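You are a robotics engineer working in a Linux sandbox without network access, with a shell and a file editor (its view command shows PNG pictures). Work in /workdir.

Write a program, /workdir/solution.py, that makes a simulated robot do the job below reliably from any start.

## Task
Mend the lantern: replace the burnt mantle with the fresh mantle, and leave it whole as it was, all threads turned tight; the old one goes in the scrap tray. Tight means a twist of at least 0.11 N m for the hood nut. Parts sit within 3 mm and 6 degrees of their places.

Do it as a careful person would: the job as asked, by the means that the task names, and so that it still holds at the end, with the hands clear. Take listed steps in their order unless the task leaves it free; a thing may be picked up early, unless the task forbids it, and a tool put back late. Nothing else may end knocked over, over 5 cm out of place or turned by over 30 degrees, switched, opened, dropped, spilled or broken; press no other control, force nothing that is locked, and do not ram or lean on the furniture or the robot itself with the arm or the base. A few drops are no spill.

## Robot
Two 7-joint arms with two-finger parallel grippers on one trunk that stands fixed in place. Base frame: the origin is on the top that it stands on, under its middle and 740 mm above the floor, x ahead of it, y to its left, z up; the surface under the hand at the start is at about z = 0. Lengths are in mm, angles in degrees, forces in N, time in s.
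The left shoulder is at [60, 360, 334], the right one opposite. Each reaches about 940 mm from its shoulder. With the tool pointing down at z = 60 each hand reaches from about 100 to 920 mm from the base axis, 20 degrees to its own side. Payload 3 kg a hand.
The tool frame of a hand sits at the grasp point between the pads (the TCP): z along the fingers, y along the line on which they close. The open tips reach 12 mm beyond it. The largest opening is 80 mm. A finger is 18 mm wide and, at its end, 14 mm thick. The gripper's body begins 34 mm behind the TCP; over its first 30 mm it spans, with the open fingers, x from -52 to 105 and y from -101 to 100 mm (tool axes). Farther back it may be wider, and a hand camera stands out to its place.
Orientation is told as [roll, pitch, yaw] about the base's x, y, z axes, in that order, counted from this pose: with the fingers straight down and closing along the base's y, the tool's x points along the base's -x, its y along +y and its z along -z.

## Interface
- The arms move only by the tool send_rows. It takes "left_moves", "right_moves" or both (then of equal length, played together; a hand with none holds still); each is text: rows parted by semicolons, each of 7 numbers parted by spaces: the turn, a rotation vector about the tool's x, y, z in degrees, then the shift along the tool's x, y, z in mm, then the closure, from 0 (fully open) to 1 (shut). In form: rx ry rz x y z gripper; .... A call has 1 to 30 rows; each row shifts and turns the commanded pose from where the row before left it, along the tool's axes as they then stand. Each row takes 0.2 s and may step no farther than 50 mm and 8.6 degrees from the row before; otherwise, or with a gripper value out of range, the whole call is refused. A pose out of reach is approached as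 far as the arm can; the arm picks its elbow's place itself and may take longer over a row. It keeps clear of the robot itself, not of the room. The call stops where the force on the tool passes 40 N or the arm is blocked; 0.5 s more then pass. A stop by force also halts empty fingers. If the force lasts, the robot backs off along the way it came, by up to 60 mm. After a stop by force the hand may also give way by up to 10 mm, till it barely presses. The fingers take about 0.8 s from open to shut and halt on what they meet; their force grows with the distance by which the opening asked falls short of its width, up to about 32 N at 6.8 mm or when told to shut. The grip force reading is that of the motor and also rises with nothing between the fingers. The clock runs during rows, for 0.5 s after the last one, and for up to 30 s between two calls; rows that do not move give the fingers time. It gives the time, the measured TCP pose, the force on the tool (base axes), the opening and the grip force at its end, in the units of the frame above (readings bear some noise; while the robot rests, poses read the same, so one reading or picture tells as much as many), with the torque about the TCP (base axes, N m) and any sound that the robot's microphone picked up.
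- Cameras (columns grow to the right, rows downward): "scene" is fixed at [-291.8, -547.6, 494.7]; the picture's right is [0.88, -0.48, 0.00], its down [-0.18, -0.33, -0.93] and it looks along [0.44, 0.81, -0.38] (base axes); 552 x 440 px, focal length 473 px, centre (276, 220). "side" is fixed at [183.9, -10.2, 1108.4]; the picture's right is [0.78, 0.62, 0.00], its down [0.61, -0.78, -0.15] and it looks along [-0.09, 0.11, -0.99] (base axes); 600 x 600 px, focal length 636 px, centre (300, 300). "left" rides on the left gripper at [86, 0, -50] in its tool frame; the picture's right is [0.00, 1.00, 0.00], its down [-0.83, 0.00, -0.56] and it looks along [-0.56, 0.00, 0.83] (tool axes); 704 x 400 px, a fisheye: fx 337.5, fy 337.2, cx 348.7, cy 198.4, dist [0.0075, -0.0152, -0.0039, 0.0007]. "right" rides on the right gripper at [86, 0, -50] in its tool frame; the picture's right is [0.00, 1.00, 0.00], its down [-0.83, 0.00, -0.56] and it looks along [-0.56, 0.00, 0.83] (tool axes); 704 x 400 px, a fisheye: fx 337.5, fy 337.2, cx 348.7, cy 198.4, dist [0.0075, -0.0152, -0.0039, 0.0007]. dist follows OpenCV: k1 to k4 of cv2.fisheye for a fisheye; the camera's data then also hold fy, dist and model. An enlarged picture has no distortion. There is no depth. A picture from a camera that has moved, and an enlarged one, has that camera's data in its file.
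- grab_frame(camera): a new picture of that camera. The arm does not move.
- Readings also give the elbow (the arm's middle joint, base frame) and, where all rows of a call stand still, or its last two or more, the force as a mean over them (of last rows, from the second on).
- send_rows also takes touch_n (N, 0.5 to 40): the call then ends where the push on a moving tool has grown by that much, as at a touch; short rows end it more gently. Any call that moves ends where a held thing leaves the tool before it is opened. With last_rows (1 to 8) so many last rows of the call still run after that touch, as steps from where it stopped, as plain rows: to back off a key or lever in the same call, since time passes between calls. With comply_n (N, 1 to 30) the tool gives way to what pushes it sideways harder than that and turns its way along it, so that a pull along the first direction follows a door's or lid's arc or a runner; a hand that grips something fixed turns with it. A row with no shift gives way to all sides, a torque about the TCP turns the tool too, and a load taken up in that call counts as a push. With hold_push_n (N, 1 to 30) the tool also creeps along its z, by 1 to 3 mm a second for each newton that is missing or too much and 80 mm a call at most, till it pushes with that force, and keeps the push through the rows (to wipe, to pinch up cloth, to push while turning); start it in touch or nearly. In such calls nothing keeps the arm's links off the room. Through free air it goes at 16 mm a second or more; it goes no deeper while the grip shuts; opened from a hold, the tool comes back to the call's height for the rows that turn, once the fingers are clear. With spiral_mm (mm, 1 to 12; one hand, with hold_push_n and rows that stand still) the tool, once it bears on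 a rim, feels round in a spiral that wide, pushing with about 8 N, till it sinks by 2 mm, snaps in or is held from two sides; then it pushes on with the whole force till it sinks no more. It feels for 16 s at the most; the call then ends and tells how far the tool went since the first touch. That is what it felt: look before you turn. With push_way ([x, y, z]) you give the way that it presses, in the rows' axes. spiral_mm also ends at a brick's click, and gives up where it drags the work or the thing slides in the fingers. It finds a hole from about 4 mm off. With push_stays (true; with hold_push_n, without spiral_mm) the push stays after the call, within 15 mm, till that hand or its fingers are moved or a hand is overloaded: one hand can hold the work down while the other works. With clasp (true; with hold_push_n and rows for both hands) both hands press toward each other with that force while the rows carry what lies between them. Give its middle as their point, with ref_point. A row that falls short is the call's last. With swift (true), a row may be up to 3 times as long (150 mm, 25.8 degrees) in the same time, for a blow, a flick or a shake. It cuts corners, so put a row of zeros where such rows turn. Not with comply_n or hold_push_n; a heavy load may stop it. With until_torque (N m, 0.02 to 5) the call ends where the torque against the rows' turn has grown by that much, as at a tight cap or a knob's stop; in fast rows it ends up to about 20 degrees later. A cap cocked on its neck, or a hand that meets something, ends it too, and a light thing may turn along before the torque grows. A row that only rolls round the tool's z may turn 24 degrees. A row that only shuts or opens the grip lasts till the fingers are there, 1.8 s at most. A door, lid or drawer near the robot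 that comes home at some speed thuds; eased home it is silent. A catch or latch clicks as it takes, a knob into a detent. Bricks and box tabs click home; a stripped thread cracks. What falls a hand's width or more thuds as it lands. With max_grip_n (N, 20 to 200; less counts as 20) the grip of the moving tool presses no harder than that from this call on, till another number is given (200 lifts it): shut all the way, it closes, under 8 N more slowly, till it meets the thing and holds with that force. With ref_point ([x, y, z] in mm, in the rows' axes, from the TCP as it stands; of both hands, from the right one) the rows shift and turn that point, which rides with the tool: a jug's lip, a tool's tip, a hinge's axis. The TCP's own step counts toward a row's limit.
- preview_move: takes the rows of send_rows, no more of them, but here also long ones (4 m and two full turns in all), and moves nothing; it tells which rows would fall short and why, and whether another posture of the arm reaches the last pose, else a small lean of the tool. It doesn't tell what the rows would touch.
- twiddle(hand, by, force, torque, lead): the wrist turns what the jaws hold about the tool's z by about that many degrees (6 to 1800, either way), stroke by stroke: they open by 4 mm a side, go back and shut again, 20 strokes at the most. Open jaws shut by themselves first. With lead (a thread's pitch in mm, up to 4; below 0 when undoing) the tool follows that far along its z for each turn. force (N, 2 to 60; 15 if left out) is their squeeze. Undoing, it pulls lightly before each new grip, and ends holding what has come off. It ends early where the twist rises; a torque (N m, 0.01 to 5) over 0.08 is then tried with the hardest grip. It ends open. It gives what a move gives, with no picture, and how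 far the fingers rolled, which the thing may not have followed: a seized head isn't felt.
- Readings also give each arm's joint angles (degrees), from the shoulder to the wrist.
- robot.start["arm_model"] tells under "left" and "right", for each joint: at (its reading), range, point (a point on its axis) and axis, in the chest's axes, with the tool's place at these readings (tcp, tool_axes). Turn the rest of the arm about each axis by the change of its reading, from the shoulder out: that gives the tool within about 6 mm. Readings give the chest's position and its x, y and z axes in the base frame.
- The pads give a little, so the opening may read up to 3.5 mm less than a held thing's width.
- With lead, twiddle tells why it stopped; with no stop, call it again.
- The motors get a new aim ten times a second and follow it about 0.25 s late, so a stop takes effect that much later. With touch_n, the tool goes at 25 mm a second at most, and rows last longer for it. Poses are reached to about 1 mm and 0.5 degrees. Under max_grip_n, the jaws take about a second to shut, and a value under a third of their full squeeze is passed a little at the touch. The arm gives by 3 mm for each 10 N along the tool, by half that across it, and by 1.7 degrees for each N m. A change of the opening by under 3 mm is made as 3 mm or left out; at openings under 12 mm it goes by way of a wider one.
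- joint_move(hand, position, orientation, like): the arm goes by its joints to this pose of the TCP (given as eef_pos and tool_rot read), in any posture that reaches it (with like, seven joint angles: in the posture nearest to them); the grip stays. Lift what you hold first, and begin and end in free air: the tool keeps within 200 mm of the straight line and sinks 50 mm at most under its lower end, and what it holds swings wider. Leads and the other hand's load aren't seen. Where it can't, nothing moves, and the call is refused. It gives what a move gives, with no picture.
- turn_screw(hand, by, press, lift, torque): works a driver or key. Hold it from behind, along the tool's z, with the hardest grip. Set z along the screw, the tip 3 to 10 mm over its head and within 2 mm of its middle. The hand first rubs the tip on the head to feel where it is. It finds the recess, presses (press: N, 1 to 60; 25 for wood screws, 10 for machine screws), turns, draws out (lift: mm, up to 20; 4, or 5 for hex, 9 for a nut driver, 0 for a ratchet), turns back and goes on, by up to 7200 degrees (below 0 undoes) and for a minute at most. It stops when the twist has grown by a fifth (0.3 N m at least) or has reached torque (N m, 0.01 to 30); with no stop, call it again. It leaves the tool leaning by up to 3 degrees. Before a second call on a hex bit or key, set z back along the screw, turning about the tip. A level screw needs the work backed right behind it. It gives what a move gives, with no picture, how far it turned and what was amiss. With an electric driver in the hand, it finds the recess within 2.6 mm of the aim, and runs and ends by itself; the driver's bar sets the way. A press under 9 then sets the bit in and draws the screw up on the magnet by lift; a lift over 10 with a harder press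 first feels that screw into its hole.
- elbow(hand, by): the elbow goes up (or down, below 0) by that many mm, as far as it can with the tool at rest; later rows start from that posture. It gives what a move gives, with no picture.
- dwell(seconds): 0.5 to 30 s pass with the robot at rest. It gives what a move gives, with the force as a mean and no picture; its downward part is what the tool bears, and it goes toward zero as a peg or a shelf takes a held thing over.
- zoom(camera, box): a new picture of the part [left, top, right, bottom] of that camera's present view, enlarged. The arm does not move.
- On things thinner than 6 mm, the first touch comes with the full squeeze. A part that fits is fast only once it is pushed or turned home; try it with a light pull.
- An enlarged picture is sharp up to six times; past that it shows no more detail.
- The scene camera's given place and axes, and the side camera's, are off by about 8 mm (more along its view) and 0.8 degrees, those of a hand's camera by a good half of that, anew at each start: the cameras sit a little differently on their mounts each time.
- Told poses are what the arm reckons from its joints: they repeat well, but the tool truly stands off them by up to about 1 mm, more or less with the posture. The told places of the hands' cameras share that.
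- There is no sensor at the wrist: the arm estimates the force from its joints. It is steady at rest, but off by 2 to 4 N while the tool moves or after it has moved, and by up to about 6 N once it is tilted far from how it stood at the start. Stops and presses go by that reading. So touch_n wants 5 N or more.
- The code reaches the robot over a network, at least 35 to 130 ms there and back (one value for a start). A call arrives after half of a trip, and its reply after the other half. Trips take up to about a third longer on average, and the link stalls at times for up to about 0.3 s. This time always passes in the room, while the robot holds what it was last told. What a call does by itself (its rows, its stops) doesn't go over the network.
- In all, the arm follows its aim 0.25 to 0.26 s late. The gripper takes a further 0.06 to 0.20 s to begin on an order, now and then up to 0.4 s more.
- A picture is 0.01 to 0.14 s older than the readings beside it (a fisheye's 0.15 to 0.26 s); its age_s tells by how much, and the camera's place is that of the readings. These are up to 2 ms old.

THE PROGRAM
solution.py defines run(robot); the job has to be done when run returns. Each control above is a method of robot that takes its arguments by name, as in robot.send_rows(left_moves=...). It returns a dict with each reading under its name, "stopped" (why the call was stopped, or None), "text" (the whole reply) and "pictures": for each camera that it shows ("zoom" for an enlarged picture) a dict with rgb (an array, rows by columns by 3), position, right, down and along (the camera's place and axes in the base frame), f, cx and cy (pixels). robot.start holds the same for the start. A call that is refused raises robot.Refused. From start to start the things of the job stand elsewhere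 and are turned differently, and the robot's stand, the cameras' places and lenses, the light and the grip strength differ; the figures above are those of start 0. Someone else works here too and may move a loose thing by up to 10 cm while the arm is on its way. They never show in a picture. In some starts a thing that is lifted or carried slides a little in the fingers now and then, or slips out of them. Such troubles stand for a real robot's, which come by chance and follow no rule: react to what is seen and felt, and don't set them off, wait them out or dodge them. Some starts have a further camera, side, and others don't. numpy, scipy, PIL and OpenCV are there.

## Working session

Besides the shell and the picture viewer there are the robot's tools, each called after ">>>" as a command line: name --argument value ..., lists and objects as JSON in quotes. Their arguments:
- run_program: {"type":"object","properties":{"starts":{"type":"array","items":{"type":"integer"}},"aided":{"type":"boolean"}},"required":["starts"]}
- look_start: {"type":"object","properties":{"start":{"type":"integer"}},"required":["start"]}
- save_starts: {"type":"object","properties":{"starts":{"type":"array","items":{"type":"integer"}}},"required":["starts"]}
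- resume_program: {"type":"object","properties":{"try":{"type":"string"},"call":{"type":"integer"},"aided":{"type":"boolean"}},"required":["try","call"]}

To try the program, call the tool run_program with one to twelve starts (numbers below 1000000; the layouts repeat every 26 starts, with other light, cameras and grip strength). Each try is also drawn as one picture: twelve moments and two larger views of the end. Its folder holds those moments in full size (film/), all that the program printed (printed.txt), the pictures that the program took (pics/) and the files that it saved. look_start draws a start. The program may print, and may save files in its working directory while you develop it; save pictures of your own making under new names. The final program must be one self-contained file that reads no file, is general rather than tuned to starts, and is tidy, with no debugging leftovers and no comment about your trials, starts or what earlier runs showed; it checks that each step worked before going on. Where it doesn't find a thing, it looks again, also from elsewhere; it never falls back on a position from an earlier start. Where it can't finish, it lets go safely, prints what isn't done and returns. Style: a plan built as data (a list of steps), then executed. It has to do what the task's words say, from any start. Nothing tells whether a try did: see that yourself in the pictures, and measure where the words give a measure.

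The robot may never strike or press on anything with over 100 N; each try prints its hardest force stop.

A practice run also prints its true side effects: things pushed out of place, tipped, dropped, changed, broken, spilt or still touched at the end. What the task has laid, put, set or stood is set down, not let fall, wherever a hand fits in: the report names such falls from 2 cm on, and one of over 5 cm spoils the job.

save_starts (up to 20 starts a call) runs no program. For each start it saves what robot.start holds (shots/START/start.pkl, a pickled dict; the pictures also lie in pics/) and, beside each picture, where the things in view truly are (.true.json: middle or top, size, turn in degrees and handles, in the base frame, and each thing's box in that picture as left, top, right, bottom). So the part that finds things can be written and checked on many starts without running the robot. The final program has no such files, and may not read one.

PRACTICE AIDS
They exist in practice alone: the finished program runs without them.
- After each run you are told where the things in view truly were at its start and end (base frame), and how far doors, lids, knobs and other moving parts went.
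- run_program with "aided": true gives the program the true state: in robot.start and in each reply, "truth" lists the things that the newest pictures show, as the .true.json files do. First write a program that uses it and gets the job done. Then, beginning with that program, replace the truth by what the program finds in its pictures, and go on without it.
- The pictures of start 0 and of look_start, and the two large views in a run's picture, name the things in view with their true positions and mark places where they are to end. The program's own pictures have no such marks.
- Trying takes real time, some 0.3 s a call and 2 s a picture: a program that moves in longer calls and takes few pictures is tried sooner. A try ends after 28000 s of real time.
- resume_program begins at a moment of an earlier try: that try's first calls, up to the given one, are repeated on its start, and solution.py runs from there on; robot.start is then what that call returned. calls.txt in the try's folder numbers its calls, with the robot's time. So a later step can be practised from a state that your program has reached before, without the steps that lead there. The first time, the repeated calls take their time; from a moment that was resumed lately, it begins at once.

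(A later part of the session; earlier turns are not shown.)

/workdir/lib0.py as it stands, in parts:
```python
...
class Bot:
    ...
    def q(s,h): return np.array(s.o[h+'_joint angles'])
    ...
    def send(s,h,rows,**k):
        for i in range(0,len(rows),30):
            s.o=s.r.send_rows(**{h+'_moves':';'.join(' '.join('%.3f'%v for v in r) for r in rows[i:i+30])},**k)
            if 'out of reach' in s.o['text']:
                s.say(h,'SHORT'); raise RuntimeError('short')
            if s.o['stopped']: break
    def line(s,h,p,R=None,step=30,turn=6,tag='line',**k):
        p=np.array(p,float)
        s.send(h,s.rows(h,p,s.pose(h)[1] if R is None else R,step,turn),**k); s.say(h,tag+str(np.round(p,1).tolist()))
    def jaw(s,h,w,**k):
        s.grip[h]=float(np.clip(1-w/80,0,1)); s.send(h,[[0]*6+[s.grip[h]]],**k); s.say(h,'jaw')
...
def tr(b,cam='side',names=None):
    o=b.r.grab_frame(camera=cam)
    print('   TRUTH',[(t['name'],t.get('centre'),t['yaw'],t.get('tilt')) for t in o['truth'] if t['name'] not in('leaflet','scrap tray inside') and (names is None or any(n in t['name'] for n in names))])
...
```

View /workdir/v/b.png

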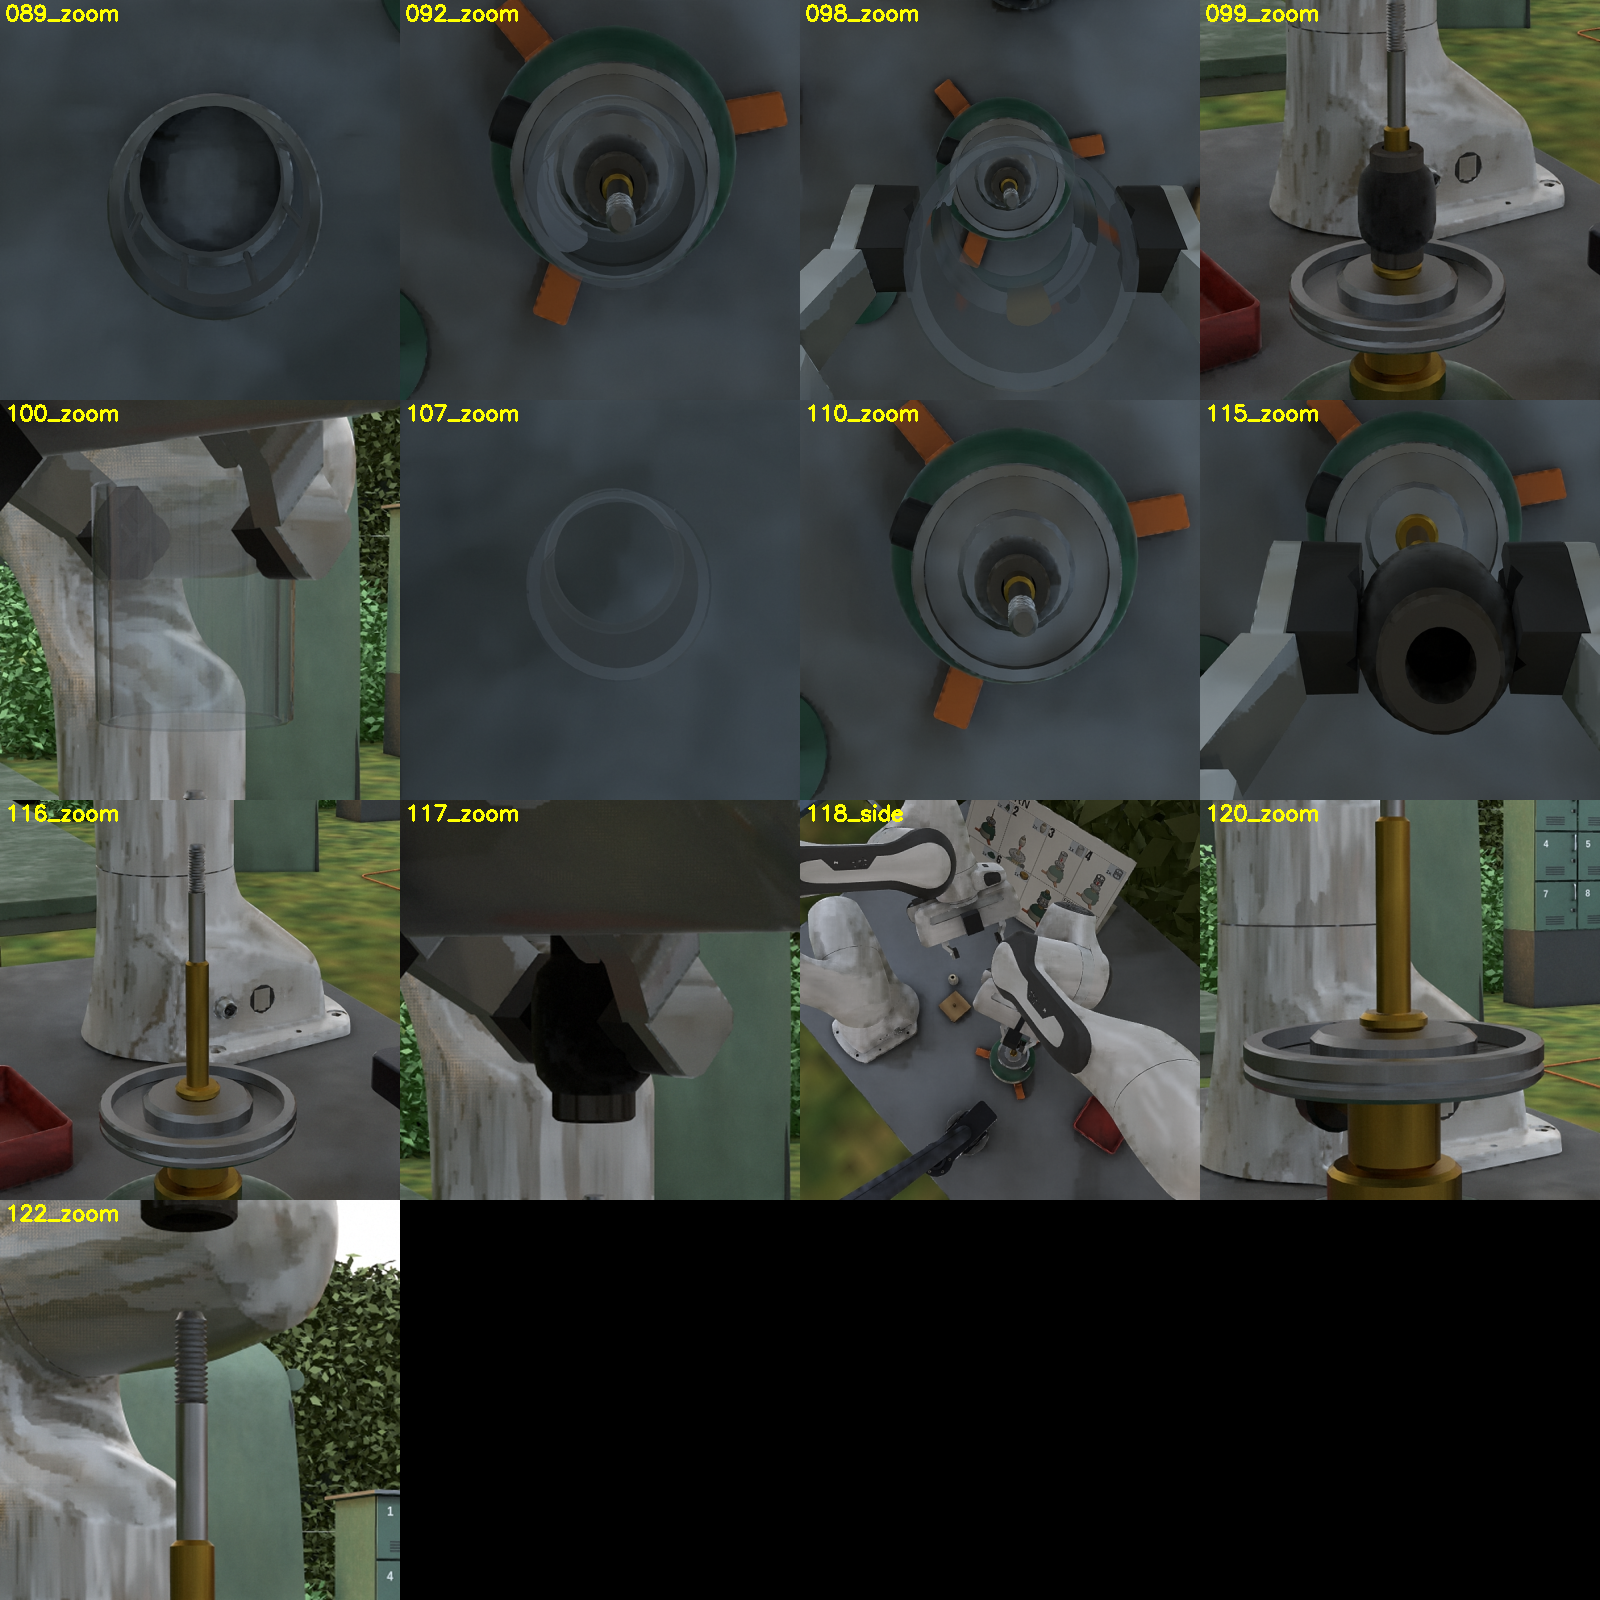

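View /workdir/v/a.png

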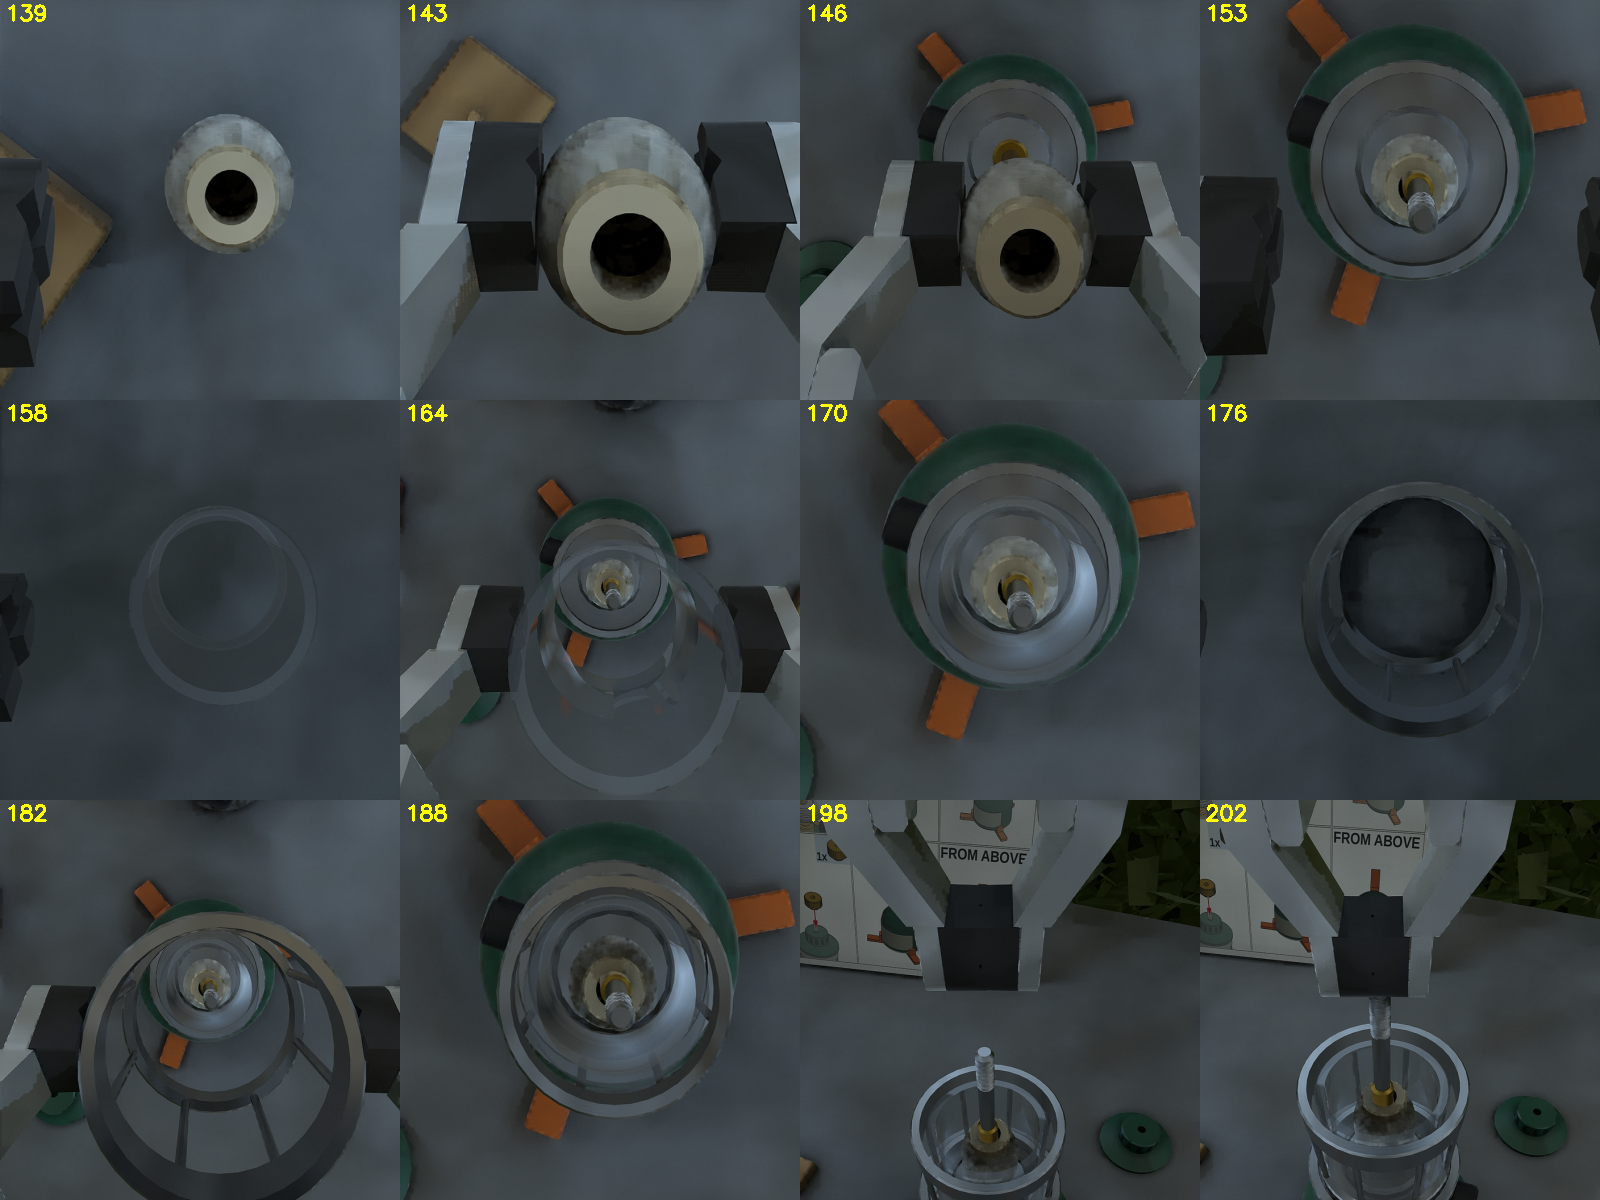

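```bash
cd /workdir; cat e.py; tail -32 runs/013_start1/calls.txt | cut -c1-200; W=420 ; cut -c1-300 runs/015_start1/printed.txt | grep -v TRUTH | tail -50 | sed 's/ F=\[[^]]*\]//; s/None \[\]//' | cut -c1-220
```

```text
def run(robot):
    b=Bot(robot); h='right'
    L=np.array([190,50,0.]); Z=np.array([0,0,1.])
    def note(t): print(t,'t',b.o['time'],'yaw',b.o[h+'_tool_rot'][2],'q7',b.q(h)[6],'M',b.o[h+'_moment'],'w',b.o[h+'_grip_width'],b.o[h+'_finger_force'],[l[:110] for l in b.o['text'].split('\n') if 'heard' in l or 'stopped' in l])
    def back():
        n=int((b.q(h)[6]+170)//20); b.send(h,[[0,0,-20,0,0,0,0.5]]*max(n,1)); note('back')
    b.grip[h]=0.5; b.line(h,L+Z*225,step=5); back()
    for tq in(0.03,0.06,0.1,0.15):
        for sp in(2,8):
            b.send(h,[[0,0,sp,0,0,0,0.5]]*6,until_torque=tq); note(f'air {tq} {sp}')
    back(); b.line(h,L+Z*225,step=5); b.jaw(h,0,max_grip_n=200)
    b.send(h,[[0,0,20,0,0,0,1]]*13); note('spin'); tr(b,names=['nut','base'])
    for tq in(0.06,0.11,0.11,0.16,0.16,0.22,0.22,0.3,0.3,0.4,0.5,0.7):
        b.grip[h]=0.55; b.send(h,[[0,0,0,0,0,0,0.55]])
        if b.q(h)[6]>0: back()
        b.send(h,[[0,0,1,0,0,0,0.55]]*2)
        b.send(h,[[0,0,0,0,0,0,1]]); note('grip')
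        b.send(h,[[0,0,3,0,0,0,1]]*30,until_torque=tq); note(f'turn {tq}'); tr(b,names=['nut','base'])
195 426.7 s grab_frame
196 427.5 s send_rows
197 431.2 s send_rows
198 431.3 s grab_frame
199 432.3 s send_rows
200 433.5 s send_rows
201 433.5 s grab_frame
202 435.7 s send_rows
203 436.7 s send_rows
204 439.0 s send_rows
205 440.6 s send_rows
206 442.3 s send_rows
207 444.6 s send_rows
208 446.8 s send_rows
209 446.9 s zoom
210 448.1 s send_rows
211 449.3 s send_rows
212 449.4 s grab_frame
213 450.2 s send_rows
214 451.4 s send_rows
215 451.5 s grab_frame
216 452.3 s send_rows
217 453.8 s send_rows
218 453.8 s grab_frame
219 454.6 s send_rows
220 456.1 s send_rows
221 456.1 s grab_frame
222 456.2 s zoom
223 518.2 s twiddle
224 518.3 s grab_frame
225 578.7 s twiddle
226 578.8 s grab_frame
line[190.0, 50.0, 225.0] t=579.8 p=[189.6, 49.8, 225.2] r=[0.3, -0.3, -60.6] M=[-0.27, 0.2, 0.17] w=40.9 g=0.1 q=[22.0, -16.9, 51.6, 147.8, 18.4, 44.3, 119.5] None ['stops so far: 2, the hardest at 40 N']
back t 583.2 yaw -140.3 q7 -149.6 M [-0.15, 0.3, -0.03] w 40.9 0.2 []
air 0.03 2 t 584.0 yaw -140.4 q7 -149.6 M [-0.22, 0.22, 0.07] w 40.9 0.0 ['stopped in row 2 (right hand): the torque grew by the amount asked; the commanded pose is now the measured one']
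air 0.03 8 t 584.9 yaw -141.4 q7 -148.6 M [-0.29, 0.26, -0.06] w 40.9 0.0 ['stopped in row 2 (right hand): the torque grew by the amount asked; the commanded pose is now the measured one']
air 0.06 2 t 585.9 yaw -143.4 q7 -146.6 M [-0.12, 0.14, 0.28] w 40.9 0.1 ['stopped in row 3 (right hand): the torque grew by the amount asked; the commanded pose is now the measured one']
air 0.06 8 t 587.7 yaw 168.3 q7 -99.3 M [-0.16, 0.41, 0.06] w 40.9 0.1 []
air 0.1 2 t 590.0 yaw 157.9 q7 -89.2 M [-0.23, 0.0, 0.13] w 40.9 0.0 ['stopped in row 6 (right hand): the torque grew by the amount asked; the commanded pose is now the measured one']
air 0.1 8 t 591.7 yaw 134.5 q7 -66.4 M [-0.34, 0.1, 0.08] w 40.9 0.0 ['stopped in row 4 (right hand): the torque grew by the amount asked; the commanded pose is now the measured one']
air 0.15 2 t 593.9 yaw 122.5 q7 -54.8 M [0.01, 0.29, 0.0] w 40.9 0.0 []
air 0.15 8 t 595.0 yaw 112.0 q7 -44.7 M [0.07, 0.4, 0.19] w 40.9 0.0 ['stopped in row 3 (right hand): the torque grew by the amount asked; the commanded pose is now the measured one']
back t 596.8 yaw -127.5 q7 -162.2 M [-0.2, 0.33, -0.04] w 40.9 0.1 []
line[190.0, 50.0, 225.0] t=597.5 p=[190.2, 49.6, 225.2] r=[0.7, -0.3, -128.0] M=[-0.14, 0.29, 0.07] w=40.9 g=0.0 q=[57.9, -10.9, 14.9, 147.9, 3.3, 43.2, -161.9] None ['stops so far: 2, the hardest at 40 N']
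jaw            t=598.5 p=[190.0, 50.0, 225.1] r=[0.7, -0.3, -128.0] M=[-0.07, 0.29, 0.04] w=24.1 g=32.9 q=[57.9, -10.9, 14.9, 147.9, 3.2, 43.2, -161.9] None ['stops so far: 2, the hardest at 40 N']
spin t 602.4 yaw -28.0 q7 89.6 M [-0.37, 0.15, 0.04] w 24.1 33.0 []
back t 607.2 yaw -147.7 q7 -142.4 M [-0.01, -0.04, 0.29] w 40.0 0.2 []
grip t 609.4 yaw -150.0 q7 -140.1 M [0.02, 0.2, 0.12] w 24.0 32.9 []
turn 0.06 t 612.0 yaw -170.2 q7 -120.6 M [-0.08, 0.07, 0.14] w 24.0 33.3 ['stopped in row 9 (right hand): the torque grew by the amount asked; the commanded pose is now the measured one']
grip t 615.0 yaw -172.1 q7 -118.8 M [-0.25, 0.07, 0.06] w 23.8 32.7 []
turn 0.11 t 615.9 yaw -173.1 q7 -117.9 M [-0.21, -0.03, 0.11] w 23.8 32.8 ['stopped in row 2 (right hand): the torque grew by the amount asked; the commanded pose is now the measured one']
grip t 618.9 yaw -175.4 q7 -115.7 M [-0.2, -0.29, 0.02] w 23.8 33.2 []
turn 0.11 t 620.0 yaw -178.7 q7 -112.4 M [-0.14, 0.23, 0.18] w 23.8 32.1 ['stopped in row 3 (right hand): the torque grew by the amount asked; the commanded pose is now the measured one']
grip t 623.0 yaw 179.3 q7 -110.5 M [-0.05, 0.2, 0.14] w 23.7 32.7 []
turn 0.16 t 624.3 yaw 172.4 q7 -103.8 M [-0.03, -0.05, 0.07] w 23.7 32.7 ['stopped in row 3 (right hand): the torque grew by the amount asked; the commanded pose is now the measured one']
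grip t 627.3 yaw 170.6 q7 -102.1 M [-0.05, 0.2, -0.1] w 23.6 33.3 []
turn 0.16 t 628.5 yaw 165.0 q7 -96.7 M [-0.1, -0.12, 0.21] w 23.6 33.0 ['stopped in row 4 (right hand): the torque grew by the amount asked; the commanded pose is now the measured one']
grip t 631.9 yaw 163.1 q7 -94.9 M [-0.2, 0.11, 0.19] w 23.6 33.0 []
turn 0.22 t 638.5 yaw 96.2 q7 -29.9 M [-0.3, -0.01, 0.15] w 23.7 33.4 ['stopped in row 23 (right hand): the torque grew by the amount asked; the commanded pose is now the measured on']
grip t 641.5 yaw 94.4 q7 -28.2 M [-0.25, -0.05, 0.24] w 23.8 33.7 []
turn 0.22 t 645.0 yaw 61.8 q7 3.2 M [-0.42, 0.21, 0.11] w 23.7 33.1 ['stopped in row 13 (right hand): the torque grew by the amount asked; the commanded pose is now the measured on']
back t 648.2 yaw -138.0 q7 -152.8 M [0.01, 0.27, -0.04] w 39.8 0.1 []
grip t 650.3 yaw -140.1 q7 -150.6 M [-0.42, -0.05, 0.0] w 23.8 32.8 []
turn 0.3 t 651.5 yaw -143.7 q7 -147.5 M [-0.15, 0.28, -0.15] w 23.6 33.2 ['stopped in row 3 (right hand): the torque grew by the amount asked; the commanded pose is now the measured one']
grip t 654.5 yaw -145.5 q7 -145.7 M [-0.1, 0.18, 0.18] w 23.7 33.0 []
turn 0.3 t 655.7 yaw -151.7 q7 -139.7 M [0.03, 0.48, 0.17] w 23.7 33.1 ['stopped in row 3 (right hand): the torque grew by the amount asked; the commanded pose is now the measured one']
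grip t 658.9 yaw -153.5 q7 -137.9 M [-0.02, 0.28, 0.03] w 23.7 32.8 []
turn 0.4 t 660.0 yaw -156.3 q7 -135.1 M [-0.32, 0.09, -0.05] w 23.7 32.1 ['stopped in row 3 (right hand): the torque grew by the amount asked; the commanded pose is now the measured one']
grip t 663.0 yaw -158.0 q7 -133.3 M [-0.15, 0.05, 0.15] w 23.7 33.0 []
turn 0.5 t 672.7 yaw 112.8 q7 -46.0 M [0.04, 0.15, 0.41] w 23.8 33.0 []
grip t 675.9 yaw 110.1 q7 -43.5 M [-0.16, 0.21, 0.25] w 23.8 33.0 []
turn 0.7 t 682.9 yaw 19.9 q7 43.6 M [-0.26, -0.12, 0.18] w 23.7 33.0 []
```

```bash
cd /workdir; cat > e.py <<'E'
def run(robot):
    b=Bot(robot); h='right'
    L=np.array([190,50,0.]); Z=np.array([0,0,1.])
    def M(): return b.o[h+'_moment']
    def note(t): print(t,'t',b.o['time'],'yaw',b.o[h+'_tool_rot'][2],'q7',b.q(h)[6],'M',M(),'F',b.o[h+'_force'],'w',b.o[h+'_grip_width'],b.o[h+'_finger_force'],[l[:110] for l in b.o['text'].split('\n') if 'heard' in l or 'stopped' in l])
    def back():
        n=int((b.q(h)[6]+190)//20); b.send(h,[[0,0,-20,0,0,0,0.5]]*max(n,1)); note('back')
    def rest(tag,n=8,s=0.5):
        m=[]
        for i in range(n):
            b.o=robot.dwell(seconds=s); m.append(M())
        m=np.array(m); print(tag,'rest',s,'mean',m.mean(0).round(3),'sd',m.std(0).round(3),m[:,2])
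    b.grip[h]=0.5; b.line(h,L+Z*225,step=5); back()
    rest('a',12); rest('a',3,10); print(b.o['text'])
    m=[]
    for i in range(15):
        b.send(h,[[0,0,2,0,0,0,0.5]]*2); m.append(M())
    m=np.array(m); print('air',m.mean(0).round(3),m.std(0).round(3),m[:,2]); rest('after air')
    back(); b.line(h,L+Z*225,step=5); b.jaw(h,0,max_grip_n=200); rest('gripped')
    b.send(h,[[0,0,20,0,0,0,1]]*11); note('spin'); tr(b,names=['nut','base']); rest('spun')
    b.send(h,[[0,0,0,0,0,0,0.5]]); back(); b.send(h,[[0,0,0,0,0,0,1]])
    for k in range(9):
        m=[]
        for i in range(4):
            b.send(h,[[0,0,2,0,0,0,1]]*2); m.append(M()[2])
        note('turn'); print('   ',m); rest('held'); tr(b,names=['nut','base'])
    b.send(h,[[0,0,0,0,0,0,0.5]]); rest('open'); tr(b,names=['nut','base'])
E
cat lib0.py e.py > solution.py
```

```text
(no output)
```

>>> resume_program --try "013_start1" --call 226 --aided true

```text
start 1: the program ran to its end; ended at 803 s after 191 calls; force stops 0; side effects: none; picture: runs/016_start1/film.png
truly, at the start (base frame, mm): fresh mantle middle [223.0, 303.0, 19.0], turned 158.0 degrees; lantern globe middle [190.0, 50.0, 157.0], turned -90.0 degrees; globe guard middle [190.0, 50.0, 158.0], turned -90.0 degrees; lantern hood middle [190.0, 50.0, 198.0], turned -90.0 degrees; hood nut middle [190.0, 50.0, 216.0], turned -90.0 degrees; burnt mantle middle [190.0, 50.0, 159.0], turned -90.0 degrees; scrap tray inside top [241.0, -202.0, 4.0], turned -79.0 degrees; leaflet middle [556.0, 349.0, 133.0], turned -79.0 degrees
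truly, at the end (base frame, mm): fresh mantle middle [191.0, 49.0, 159.0], turned -146.0 degrees; lantern globe middle [190.0, 49.0, 157.0], turned -104.0 degrees; globe guard middle [191.0, 49.0, 158.0], turned -105.0 degrees; lantern hood middle [189.0, 49.0, 198.0], turned -103.0 degrees; hood nut middle [190.0, 49.0, 216.0], turned -10.0 degrees; burnt mantle middle [248.0, -200.0, 23.0], turned -91.0 degrees; scrap tray inside top [241.0, -202.0, 4.0], turned -79.0 degrees; lantern base middle [208.0, 44.0, 113.0], turned -107.0 degrees; mantle block middle [180.0, 250.0, 13.0], turned -90.0 degrees; scrap tray middle [241.0, -202.0, 15.0], turned -79.0 degrees
 q7 -122.3 M [-0.11, 0.19, 0.12] F [0.9, 1.0, -1.2] w 23.6 32.8 []
    [0.04, -0.02, 0.15, 0.12]
held rest 0.5 mean [-0.096  0.191  0.13 ] sd [0.01  0.011 0.005] [0.13 0.13 0.13 0.13 0.12 0.14 0.13 0.13]
   TRUTH [('hood nut', [191.0, 50.0, 216.0], 86.0, 0), ('lantern base', [210.0, 51.0, 113.0], -89.0, 0)]
turn t 720.9 yaw 175.6 q7 -106.9 M [-0.19, 0.13, 0.23] F [1.8, 1.1, -0.7] w 23.6 33.2 []
    [0.01, 0.05, 0.1, 0.23]
held rest 0.5 mean [-0.148  0.129  0.224] sd [0.008 0.008 0.009] [0.21 0.21 0.22 0.23 0.23 0.23 0.23 0.23]
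   TRUTH [('hood nut', [191.0, 50.0, 216.0], 70.0, 0), ('lantern base', [210.0, 50.0, 113.0], -89.0, 0)]
turn t 733.4 yaw 159.5 q7 -91.3 M [-0.52, 0.16, 0.18] F [1.7, 3.5, -1.0] w 23.6 33.0 []
    [0.04, 0.04, 0.09, 0.18]
held rest 0.5 mean [-0.491  0.149  0.186] sd [0.006 0.006 0.01 ] [0.17 0.18 0.2  0.18 0.18 0.19 0.19 0.2 ]
   TRUTH [('hood nut', [191.0, 50.0, 216.0], 54.0, 0), ('lantern base', [210.0, 50.0, 113.0], -89.0, 0)]
turn t 746.9 yaw 143.4 q7 -75.7 M [-0.37, 0.12, 0.3] F [1.8, 2.9, -3.1] w 23.6 33.0 []
    [0.19, 0.24, 0.03, 0.3]
held rest 0.5 mean [-0.304  0.175  0.285] sd [0.065 0.029 0.009] [0.27 0.28 0.28 0.3  0.28 0.29 0.29 0.29]
   TRUTH [('hood nut', [191.0, 49.0, 216.0], 38.0, 0), ('lantern base', [210.0, 50.0, 113.0], -90.0, 0)]
turn t 759.3 yaw 127.5 q7 -60.4 M [-0.18, -0.05, 0.03] F [0.1, -0.8, -1.2] w 23.6 32.9 []
    [0.05, 0.03, 0.09, 0.03]
held rest 0.5 mean [-0.184 -0.046  0.021] sd [0.007 0.01  0.011] [0.03 0.01 0.04 0.01 0.02 0.03 0.02 0.01]
   TRUTH [('hood nut', [191.0, 49.0, 216.0], 22.0, 0), ('lantern base', [210.0, 49.0, 113.0], -90.0, 0)]
turn t 771.8 yaw 111.3 q7 -44.5 M [-0.17, 0.27, 0.19] F [0.5, -1.7, -5.1] w 23.6 33.3 []
    [0.11, 0.19, 0.2, 0.19]
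held rest 0.5 mean [-0.191  0.229  0.18 ] sd [0.025 0.053 0.025] [0.2  0.15 0.23 0.17 0.18 0.15 0.19 0.17]
   TRUTH [('hood nut', [190.0, 49.0, 216.0], 6.0, 0), ('lantern base', [209.0, 47.0, 113.0], -97.0, 0)]
turn t 784.3 yaw 95.5 q7 -29.2 M [-0.08, 0.43, 0.05] F [1.1, 0.5, -1.3] w 23.6 32.8 []
    [-0.02, -0.14, 0.0, 0.05]
held rest 0.5 mean [0.029 0.211 0.059] sd [0.068 0.093 0.061] [-0.01  0.06  0.08  0.06  0.11  0.06  0.16 -0.05]
   TRUTH [('hood nut', [190.0, 49.0, 216.0], -10.0, 0), ('lantern base', [208.0, 44.0, 113.0], -107.0, 0)]
open rest 0.5 mean [0.021 0.158 0.048] sd [0.006 0.008 0.008] [0.04 0.04 0.05 0.04 0.06 0.04 0.05 0.06]
   TRUTH [('hood nut', [190.0, 49.0, 216.0], -10.0, 0), ('lantern base', [208.0, 44.0, 113.0], -107.0, 0)]
```

```bash
cd /workdir; cut -c1-260 runs/016_start1/printed.txt
```

```text
line[190.0, 50.0, 225.0] t=579.8 p=[189.5, 50.2, 224.5] r=[0.3, -0.3, -60.5] F=[1.2, 0.6, 1.3] M=[-0.16, 0.15, 0.32] w=40.9 g=0.0 q=[21.9, -16.7, 51.7, 147.8, 18.3, 44.2, 119.6] None ['stops so far: 2, the hardest at 40 N']
back t 583.4 yaw -120.1 q7 -169.7 M [-0.23, 0.14, 0.06] F [1.2, 0.6, -1.1] w 40.9 0.1 []
a rest 0.5 mean [-0.262  0.288  0.103] sd [0.008 0.008 0.006] [0.1  0.11 0.11 0.1  0.1  0.1  0.1  0.11 0.09 0.11 0.1  0.11]
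a rest 10 mean [-0.237  0.283  0.097] sd [0.005 0.009 0.005] [0.1  0.1  0.09]
time: 627.9
left_eef_pos: [300.1, 559.8, 449.7]
left_tool_rot: [0.2, 0.0, 20.1]
left_force: [-0.5, 0.3, -0.5]
left_mean force: [-0.48, 0.2, -0.47]
left_moment: [0.1, 0.14, 0.01]
left_grip_width: 80.0
left_finger_force: 0.0
left_joint angles: [-35.7, -45.3, -2.8, 141.3, -2.2, 84.0, -17.3]
left_elbow: [-78.1, 266.1, 615.1]
right_eef_pos: [189.6, 49.9, 224.8]
right_tool_rot: [0.4, 0.3, -120.5]
right_force: [1.4, 0.7, -0.7]
right_mean force: [1.33, 0.71, -0.67]
right_moment: [-0.23, 0.29, 0.09]
right_grip_width: 40.9
right_finger_force: 0.0
right_joint angles: [59.4, -11.1, 13.4, 148.5, 3.1, 42.2, -169.2]
right_elbow: [52.9, -334.8, 659.9]
chest position: [-0.1, -0.2, 333.9]
chest axes: [[1.0, 0.0, 0.0], [0.0, 1.0, 0.0], [0.0, 0.0, 1.0]]
stops so far: 2, the hardest at 40 N
air [-0.149  0.126  0.125] [0.11  0.092 0.074] [ 0.06  0.11  0.2   0.23  0.04 -0.03  0.15  0.18  0.13  0.16  0.12  0.12
  0.26  0.09  0.05]
after air rest 0.5 mean [-0.175  0.211  0.044] sd [0.009 0.011 0.01 ] [0.06 0.04 0.04 0.03 0.06 0.04 0.04 0.04]
back t 652.5 yaw -120.4 q7 -169.5 M [-0.26, 0.17, 0.08] F [2.5, 0.0, 0.0] w 40.9 0.0 []
line[190.0, 50.0, 225.0] t=653.3 p=[190.6, 50.5, 225.5] r=[0.4, 0.2, -120.4] F=[2.7, -0.6, -1.3] M=[-0.15, 0.21, 0.12] w=40.9 g=0.0 q=[59.2, -11.0, 13.4, 148.2, 3.2, 42.4, -169.5] None ['stops so far: 2, the hardest at 40 N']
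jaw            t=654.4 p=[190.4, 50.7, 225.3] r=[0.4, 0.2, -120.3] F=[1.6, 1.0, -1.2] M=[-0.17, 0.23, 0.09] w=24.0 g=33.1 q=[59.2, -11.0, 13.5, 148.2, 3.1, 42.4, -169.5] None ['stops so far: 2, the hardest at 40 N']
gripped rest 0.5 mean [-0.171  0.241  0.104] sd [0.008 0.008 0.009] [0.11 0.1  0.11 0.12 0.1  0.1  0.09 0.1 ]
spin t 665.7 yaw 19.4 q7 44.0 M [-0.28, 0.14, 0.04] F [-2.6, 0.5, -1.6] w 24.0 33.0 []
   TRUTH [('hood nut', [191.0, 50.0, 217.0], 134.0, 0), ('lantern base', [210.0, 51.0, 113.0], -89.0, 0)]
spun rest 0.5 mean [-0.271  0.097  0.026] sd [0.011 0.011 0.007] [0.02 0.03 0.03 0.03 0.02 0.02 0.02 0.04]
back t 678.2 yaw -120.1 q7 -169.7 M [-0.19, 0.12, 0.16] F [0.8, -0.2, -0.1] w 40.0 0.0 []
turn t 683.4 yaw -136.6 q7 -153.5 M [-0.07, 0.19, -0.11] F [1.5, -0.9, -0.7] w 23.6 32.9 []
    [0.26, 0.33, 0.13, -0.11]
held rest 0.5 mean [-0.057  0.212 -0.139] sd [0.008 0.008 0.006] [-0.14 -0.15 -0.13 -0.14 -0.13 -0.14 -0.14 -0.14]
   TRUTH [('hood nut', [190.0, 50.0, 216.0], 117.0, 0), ('lantern base', [209.0, 50.0, 113.0], -89.0, 0)]
turn t 696.0 yaw -152.3 q7 -138.1 M [-0.14, 0.33, 0.23] F [-1.1, -0.7, -2.0] w 23.6 32.8 []
    [0.3, -0.02, 0.24, 0.23]
held rest 0.5 mean [-0.151  0.331  0.241] sd [0.006 0.013 0.006] [0.25 0.24 0.23 0.24 0.24 0.24 0.25 0.24]
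   TRUTH [('hood nut', [191.0, 50.0, 216.0], 102.0, 0), ('lantern base', [210.0, 51.0, 113.0], -89.0, 0)]
turn t 708.4 yaw -168.5 q7 -122.3 M [-0.11, 0.19, 0.12] F [0.9, 1.0, -1.2] w 23.6 32.8 []
    [0.04, -0.02, 0.15, 0.12]
held rest 0.5 mean [-0.096  0.191  0.13 ] sd [0.01  0.011 0.005] [0.13 0.13 0.13 0.13 0.12 0.14 0.13 0.13]
   TRUTH [('hood nut', [191.0, 50.0, 216.0], 86.0, 0), ('lantern base', [210.0, 51.0, 113.0], -89.0, 0)]
turn t 720.9 yaw 175.6 q7 -106.9 M [-0.19, 0.13, 0.23] F [1.8, 1.1, -0.7] w 23.6 33.2 []
    [0.01, 0.05, 0.1, 0.23]
held rest 0.5 mean [-0.148  0.129  0.224] sd [0.008 0.008 0.009] [0.21 0.21 0.22 0.23 0.23 0.23 0.23 0.23]
   TRUTH [('hood nut', [191.0, 50.0, 216.0], 70.0, 0), ('lantern base', [210.0, 50.0, 113.0], -89.0, 0)]
turn t 733.4 yaw 159.5 q7 -91.3 M [-0.52, 0.16, 0.18] F [1.7, 3.5, -1.0] w 23.6 33.0 []
    [0.04, 0.04, 0.09, 0.18]
held rest 0.5 mean [-0.491  0.149  0.186] sd [0.006 0.006 0.01 ] [0.17 0.18 0.2  0.18 0.18 0.19 0.19 0.2 ]
   TRUTH [('hood nut', [191.0, 50.0, 216.0], 54.0, 0), ('lantern base', [210.0, 50.0, 113.0], -89.0, 0)]
turn t 746.9 yaw 143.4 q7 -75.7 M [-0.37, 0.12, 0.3] F [1.8, 2.9, -3.1] w 23.6 33.0 []
    [0.19, 0.24, 0.03, 0.3]
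held rest 0.5 mean [-0.304  0.175  0.285] sd [0.065 0.029 0.009] [0.27 0.28 0.28 0.3  0.28 0.29 0.29 0.29]
   TRUTH [('hood nut', [191.0, 49.0, 216.0], 38.0, 0), ('lantern base', [210.0, 50.0, 113.0], -90.0, 0)]
turn t 759.3 yaw 127.5 q7 -60.4 M [-0.18, -0.05, 0.03] F [0.1, -0.8, -1.2] w 23.6 32.9 []
    [0.05, 0.03, 0.09, 0.03]
held rest 0.5 mean [-0.184 -0.046  0.021] sd [0.007 0.01  0.011] [0.03 0.01 0.04 0.01 0.02 0.03 0.02 0.01]
   TRUTH [('hood nut', [191.0, 49.0, 216.0], 22.0, 0), ('lantern base', [210.0, 49.0, 113.0], -90.0, 0)]
turn t 771.8 yaw 111.3 q7 -44.5 M [-0.17, 0.27, 0.19] F [0.5, -1.7, -5.1] w 23.6 33.3 []
    [0.11, 0.19, 0.2, 0.19]
held rest 0.5 mean [-0.191  0.229  0.18 ] sd [0.025 0.053 0.025] [0.2  0.15 0.23 0.17 0.18 0.15 0.19 0.17]
   TRUTH [('hood nut', [190.0, 49.0, 216.0], 6.0, 0), ('lantern base', [209.0, 47.0, 113.0], -97.0, 0)]
turn t 784.3 yaw 95.5 q7 -29.2 M [-0.08, 0.43, 0.05] F [1.1, 0.5, -1.3] w 23.6 32.8 []
    [-0.02, -0.14, 0.0, 0.05]
held rest 0.5 mean [0.029 0.211 0.059] sd [0.068 0.093 0.061] [-0.01  0.06  0.08  0.06  0.11  0.06  0.16 -0.05]
   TRUTH [('hood nut', [190.0, 49.0, 216.0], -10.0, 0), ('lantern base', [208.0, 44.0, 113.0], -107.0, 0)]
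open rest 0.5 mean [0.021 0.158 0.048] sd [0.006 0.008 0.008] [0.04 0.04 0.05 0.04 0.06 0.04 0.05 0.06]
   TRUTH [('hood nut', [190.0, 49.0, 216.0], -10.0, 0), ('lantern base', [208.0, 44.0, 113.0], -107.0, 0)]
```

```bash
cd /workdir; cat > e.py <<'E'
def run(robot):
    b=Bot(robot); h='right'
    L=np.array([190,50,0.]); Z=np.array([0,0,1.])
    def M(): return b.o[h+'_moment']
    def note(t): print(t,'t',b.o['time'],'p',b.o[h+'_eef_pos'],'yaw',b.o[h+'_tool_rot'][2],'q7',b.q(h)[6],'F',b.o[h+'_force'],'w',b.o[h+'_grip_width'],b.o[h+'_finger_force'],[l[:110] for l in b.o['text'].split('\n') if 'heard' in l or 'stopped' in l])
    def back():
        b.grip[h]=0.5; b.send(h,[[0,0,0,0,0,0,0.5]])
        n=int((b.q(h)[6]+190)//20); b.send(h,[[0,0,-20,0,0,0,0.5]]*max(n,1)); b.line(h,L+Z*227,step=5); b.jaw(h,0,max_grip_n=200)
    back()
    b.send(h,[[0,0,20,0,0,0,1]]*9); note('spin'); tr(b,names=['nut','base'])
    for rep in range(2):
      back()
      for k in range(11):
        m=[]
        for i in range(8):
            b.send(h,[[0,0,1.5,0,0,0,1]]*2,hold_push_n=12); m.append(M()[2])
            if 'heard' in b.o['text']: note('HEARD')
        note('turn'); print('   MZ %.3f'%np.mean(m),m); tr(b,names=['nut','base'])
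    b.send(h,[[0,0,0,0,0,0,0.5]]); tr(b,names=['nut','base'])
E
cat lib0.py e.py > solution.py
```

```text
(no output)
```

>>> resume_program --try "013_start1" --call 226 --aided true

```text
start 1: the program ran to its end; ended at 777 s after 214 calls; force stops 0; side effects: none; picture: runs/017_start1/film.png
truly, at the start (base frame, mm): fresh mantle middle [223.0, 303.0, 19.0], turned 158.0 degrees; lantern globe middle [190.0, 50.0, 157.0], turned -90.0 degrees; globe guard middle [190.0, 50.0, 158.0], turned -90.0 degrees; lantern hood middle [190.0, 50.0, 198.0], turned -90.0 degrees; hood nut middle [190.0, 50.0, 216.0], turned -90.0 degrees; burnt mantle middle [190.0, 50.0, 159.0], turned -90.0 degrees; scrap tray inside top [241.0, -202.0, 4.0], turned -79.0 degrees; leaflet middle [556.0, 349.0, 133.0], turned -79.0 degrees
truly, at the end (base frame, mm): fresh mantle middle [173.0, 52.0, 159.0], turned -155.0 degrees; lantern globe middle [172.0, 52.0, 157.0], turned -111.0 degrees; globe guard middle [174.0, 53.0, 158.0], turned -118.0 degrees; lantern hood middle [174.0, 53.0, 198.0], turned -121.0 degrees; hood nut middle [173.0, 53.0, 216.0], turned -120.0 degrees; burnt mantle middle [248.0, -200.0, 23.0], turned -91.0 degrees; scrap tray inside top [241.0, -202.0, 4.0], turned -79.0 degrees; lantern base middle [190.0, 45.0, 113.0], turned -114.0 degrees; mantle block middle [180.0, 250.0, 13.0], turned -90.0 degrees; scrap tray middle [241.0, -202.0, 15.0], turned -79.0 degrees
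hood nut', [190.0, 50.0, 216.0], -80.0, 0), ('lantern base', [209.0, 51.0, 113.0], -89.0, 0)]
turn t 711.1 p [190.7, 50.7, 223.8] yaw 164.3 q7 -95.5 F [3.7, 1.3, 10.4] w 23.8 33.2 []
   MZ 0.389 [0.51, 0.2, 0.13, 0.2, 0.24, 0.66, 0.64, 0.53]
   TRUTH [('hood nut', [190.0, 50.0, 216.0], -85.0, 0), ('lantern base', [209.0, 51.0, 113.0], -89.0, 0)]
turn t 718.9 p [191.1, 50.1, 223.6] yaw 140.1 q7 -72.1 F [3.3, -1.3, 13.1] w 23.6 32.6 []
   MZ 0.289 [0.44, 0.33, 0.3, 0.25, 0.23, 0.31, 0.17, 0.28]
   TRUTH [('hood nut', [190.0, 50.0, 216.0], -86.0, 0), ('lantern base', [209.0, 51.0, 113.0], -89.0, 0)]
turn t 726.8 p [189.8, 52.2, 223.4] yaw 116.1 q7 -48.4 F [-1.6, 0.7, 11.8] w 24.0 32.8 []
   MZ 0.422 [0.24, 0.64, 0.71, 0.38, 0.42, 0.29, 0.33, 0.37]
   TRUTH [('hood nut', [190.0, 50.0, 216.0], -88.0, 0), ('lantern base', [209.0, 51.0, 113.0], -90.0, 0)]
turn t 734.9 p [191.5, 52.3, 223.4] yaw 92.3 q7 -25.6 F [2.0, 1.7, 12.1] w 24.1 32.9 []
   MZ 0.297 [0.13, 0.15, 0.3, 0.41, 0.54, 0.03, 0.41, 0.41]
   TRUTH [('hood nut', [192.0, 49.0, 216.0], -91.0, 0), ('lantern base', [211.0, 49.0, 113.0], -91.0, 0)]
turn t 743.1 p [192.6, 53.3, 223.6] yaw 68.4 q7 -2.0 F [4.8, 4.6, 12.9] w 23.7 33.2 []
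   MZ 0.434 [0.43, 0.53, 0.46, 0.28, 0.2, 0.52, 0.58, 0.47]
   TRUTH [('hood nut', [191.0, 49.0, 216.0], -93.0, 0), ('lantern base', [211.0, 49.0, 113.0], -91.0, 0)]
turn t 751.0 p [192.7, 50.6, 224.0] yaw 43.8 q7 21.0 F [5.4, -0.7, 12.7] w 23.7 33.4 []
   MZ 0.370 [0.52, 0.35, 0.49, 0.37, 0.45, 0.49, 0.2, 0.09]
   TRUTH [('hood nut', [191.0, 48.0, 216.0], -95.0, 1), ('lantern base', [211.0, 47.0, 113.0], -92.0, 1)]
turn t 758.9 p [191.3, 49.4, 224.2] yaw 20.1 q7 44.0 F [2.7, -6.1, 10.7] w 24.1 33.3 []
   MZ 0.386 [0.43, 0.48, 0.45, 0.35, 0.39, 0.41, 0.24, 0.34]
   TRUTH [('hood nut', [187.0, 47.0, 216.0], -102.0, 1), ('lantern base', [205.0, 44.0, 113.0], -98.0, 1)]
turn t 766.7 p [191.2, 48.8, 224.9] yaw -3.9 q7 66.9 F [1.5, -6.2, 10.3] w 23.6 33.1 []
   MZ 0.260 [0.24, 0.29, 0.35, 0.18, 0.14, 0.39, 0.18, 0.31]
   TRUTH [('hood nut', [183.0, 49.0, 217.0], -107.0, 2), ('lantern base', [199.0, 43.0, 114.0], -102.0, 2)]
turn t 774.6 p [191.1, 48.7, 226.3] yaw -28.0 q7 89.4 F [3.6, -8.9, 13.8] w 22.3 32.8 []
   MZ 0.336 [0.39, 0.41, 0.24, 0.42, 0.44, 0.3, 0.26, 0.23]
   TRUTH [('hood nut', [180.0, 54.0, 219.0], -114.0, 4), ('lantern base', [194.0, 43.0, 115.0], -108.0, 4)]
   TRUTH [('hood nut', [173.0, 53.0, 216.0], -120.0, 0), ('lantern base', [190.0, 45.0, 113.0], -114.0, 0)]
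```

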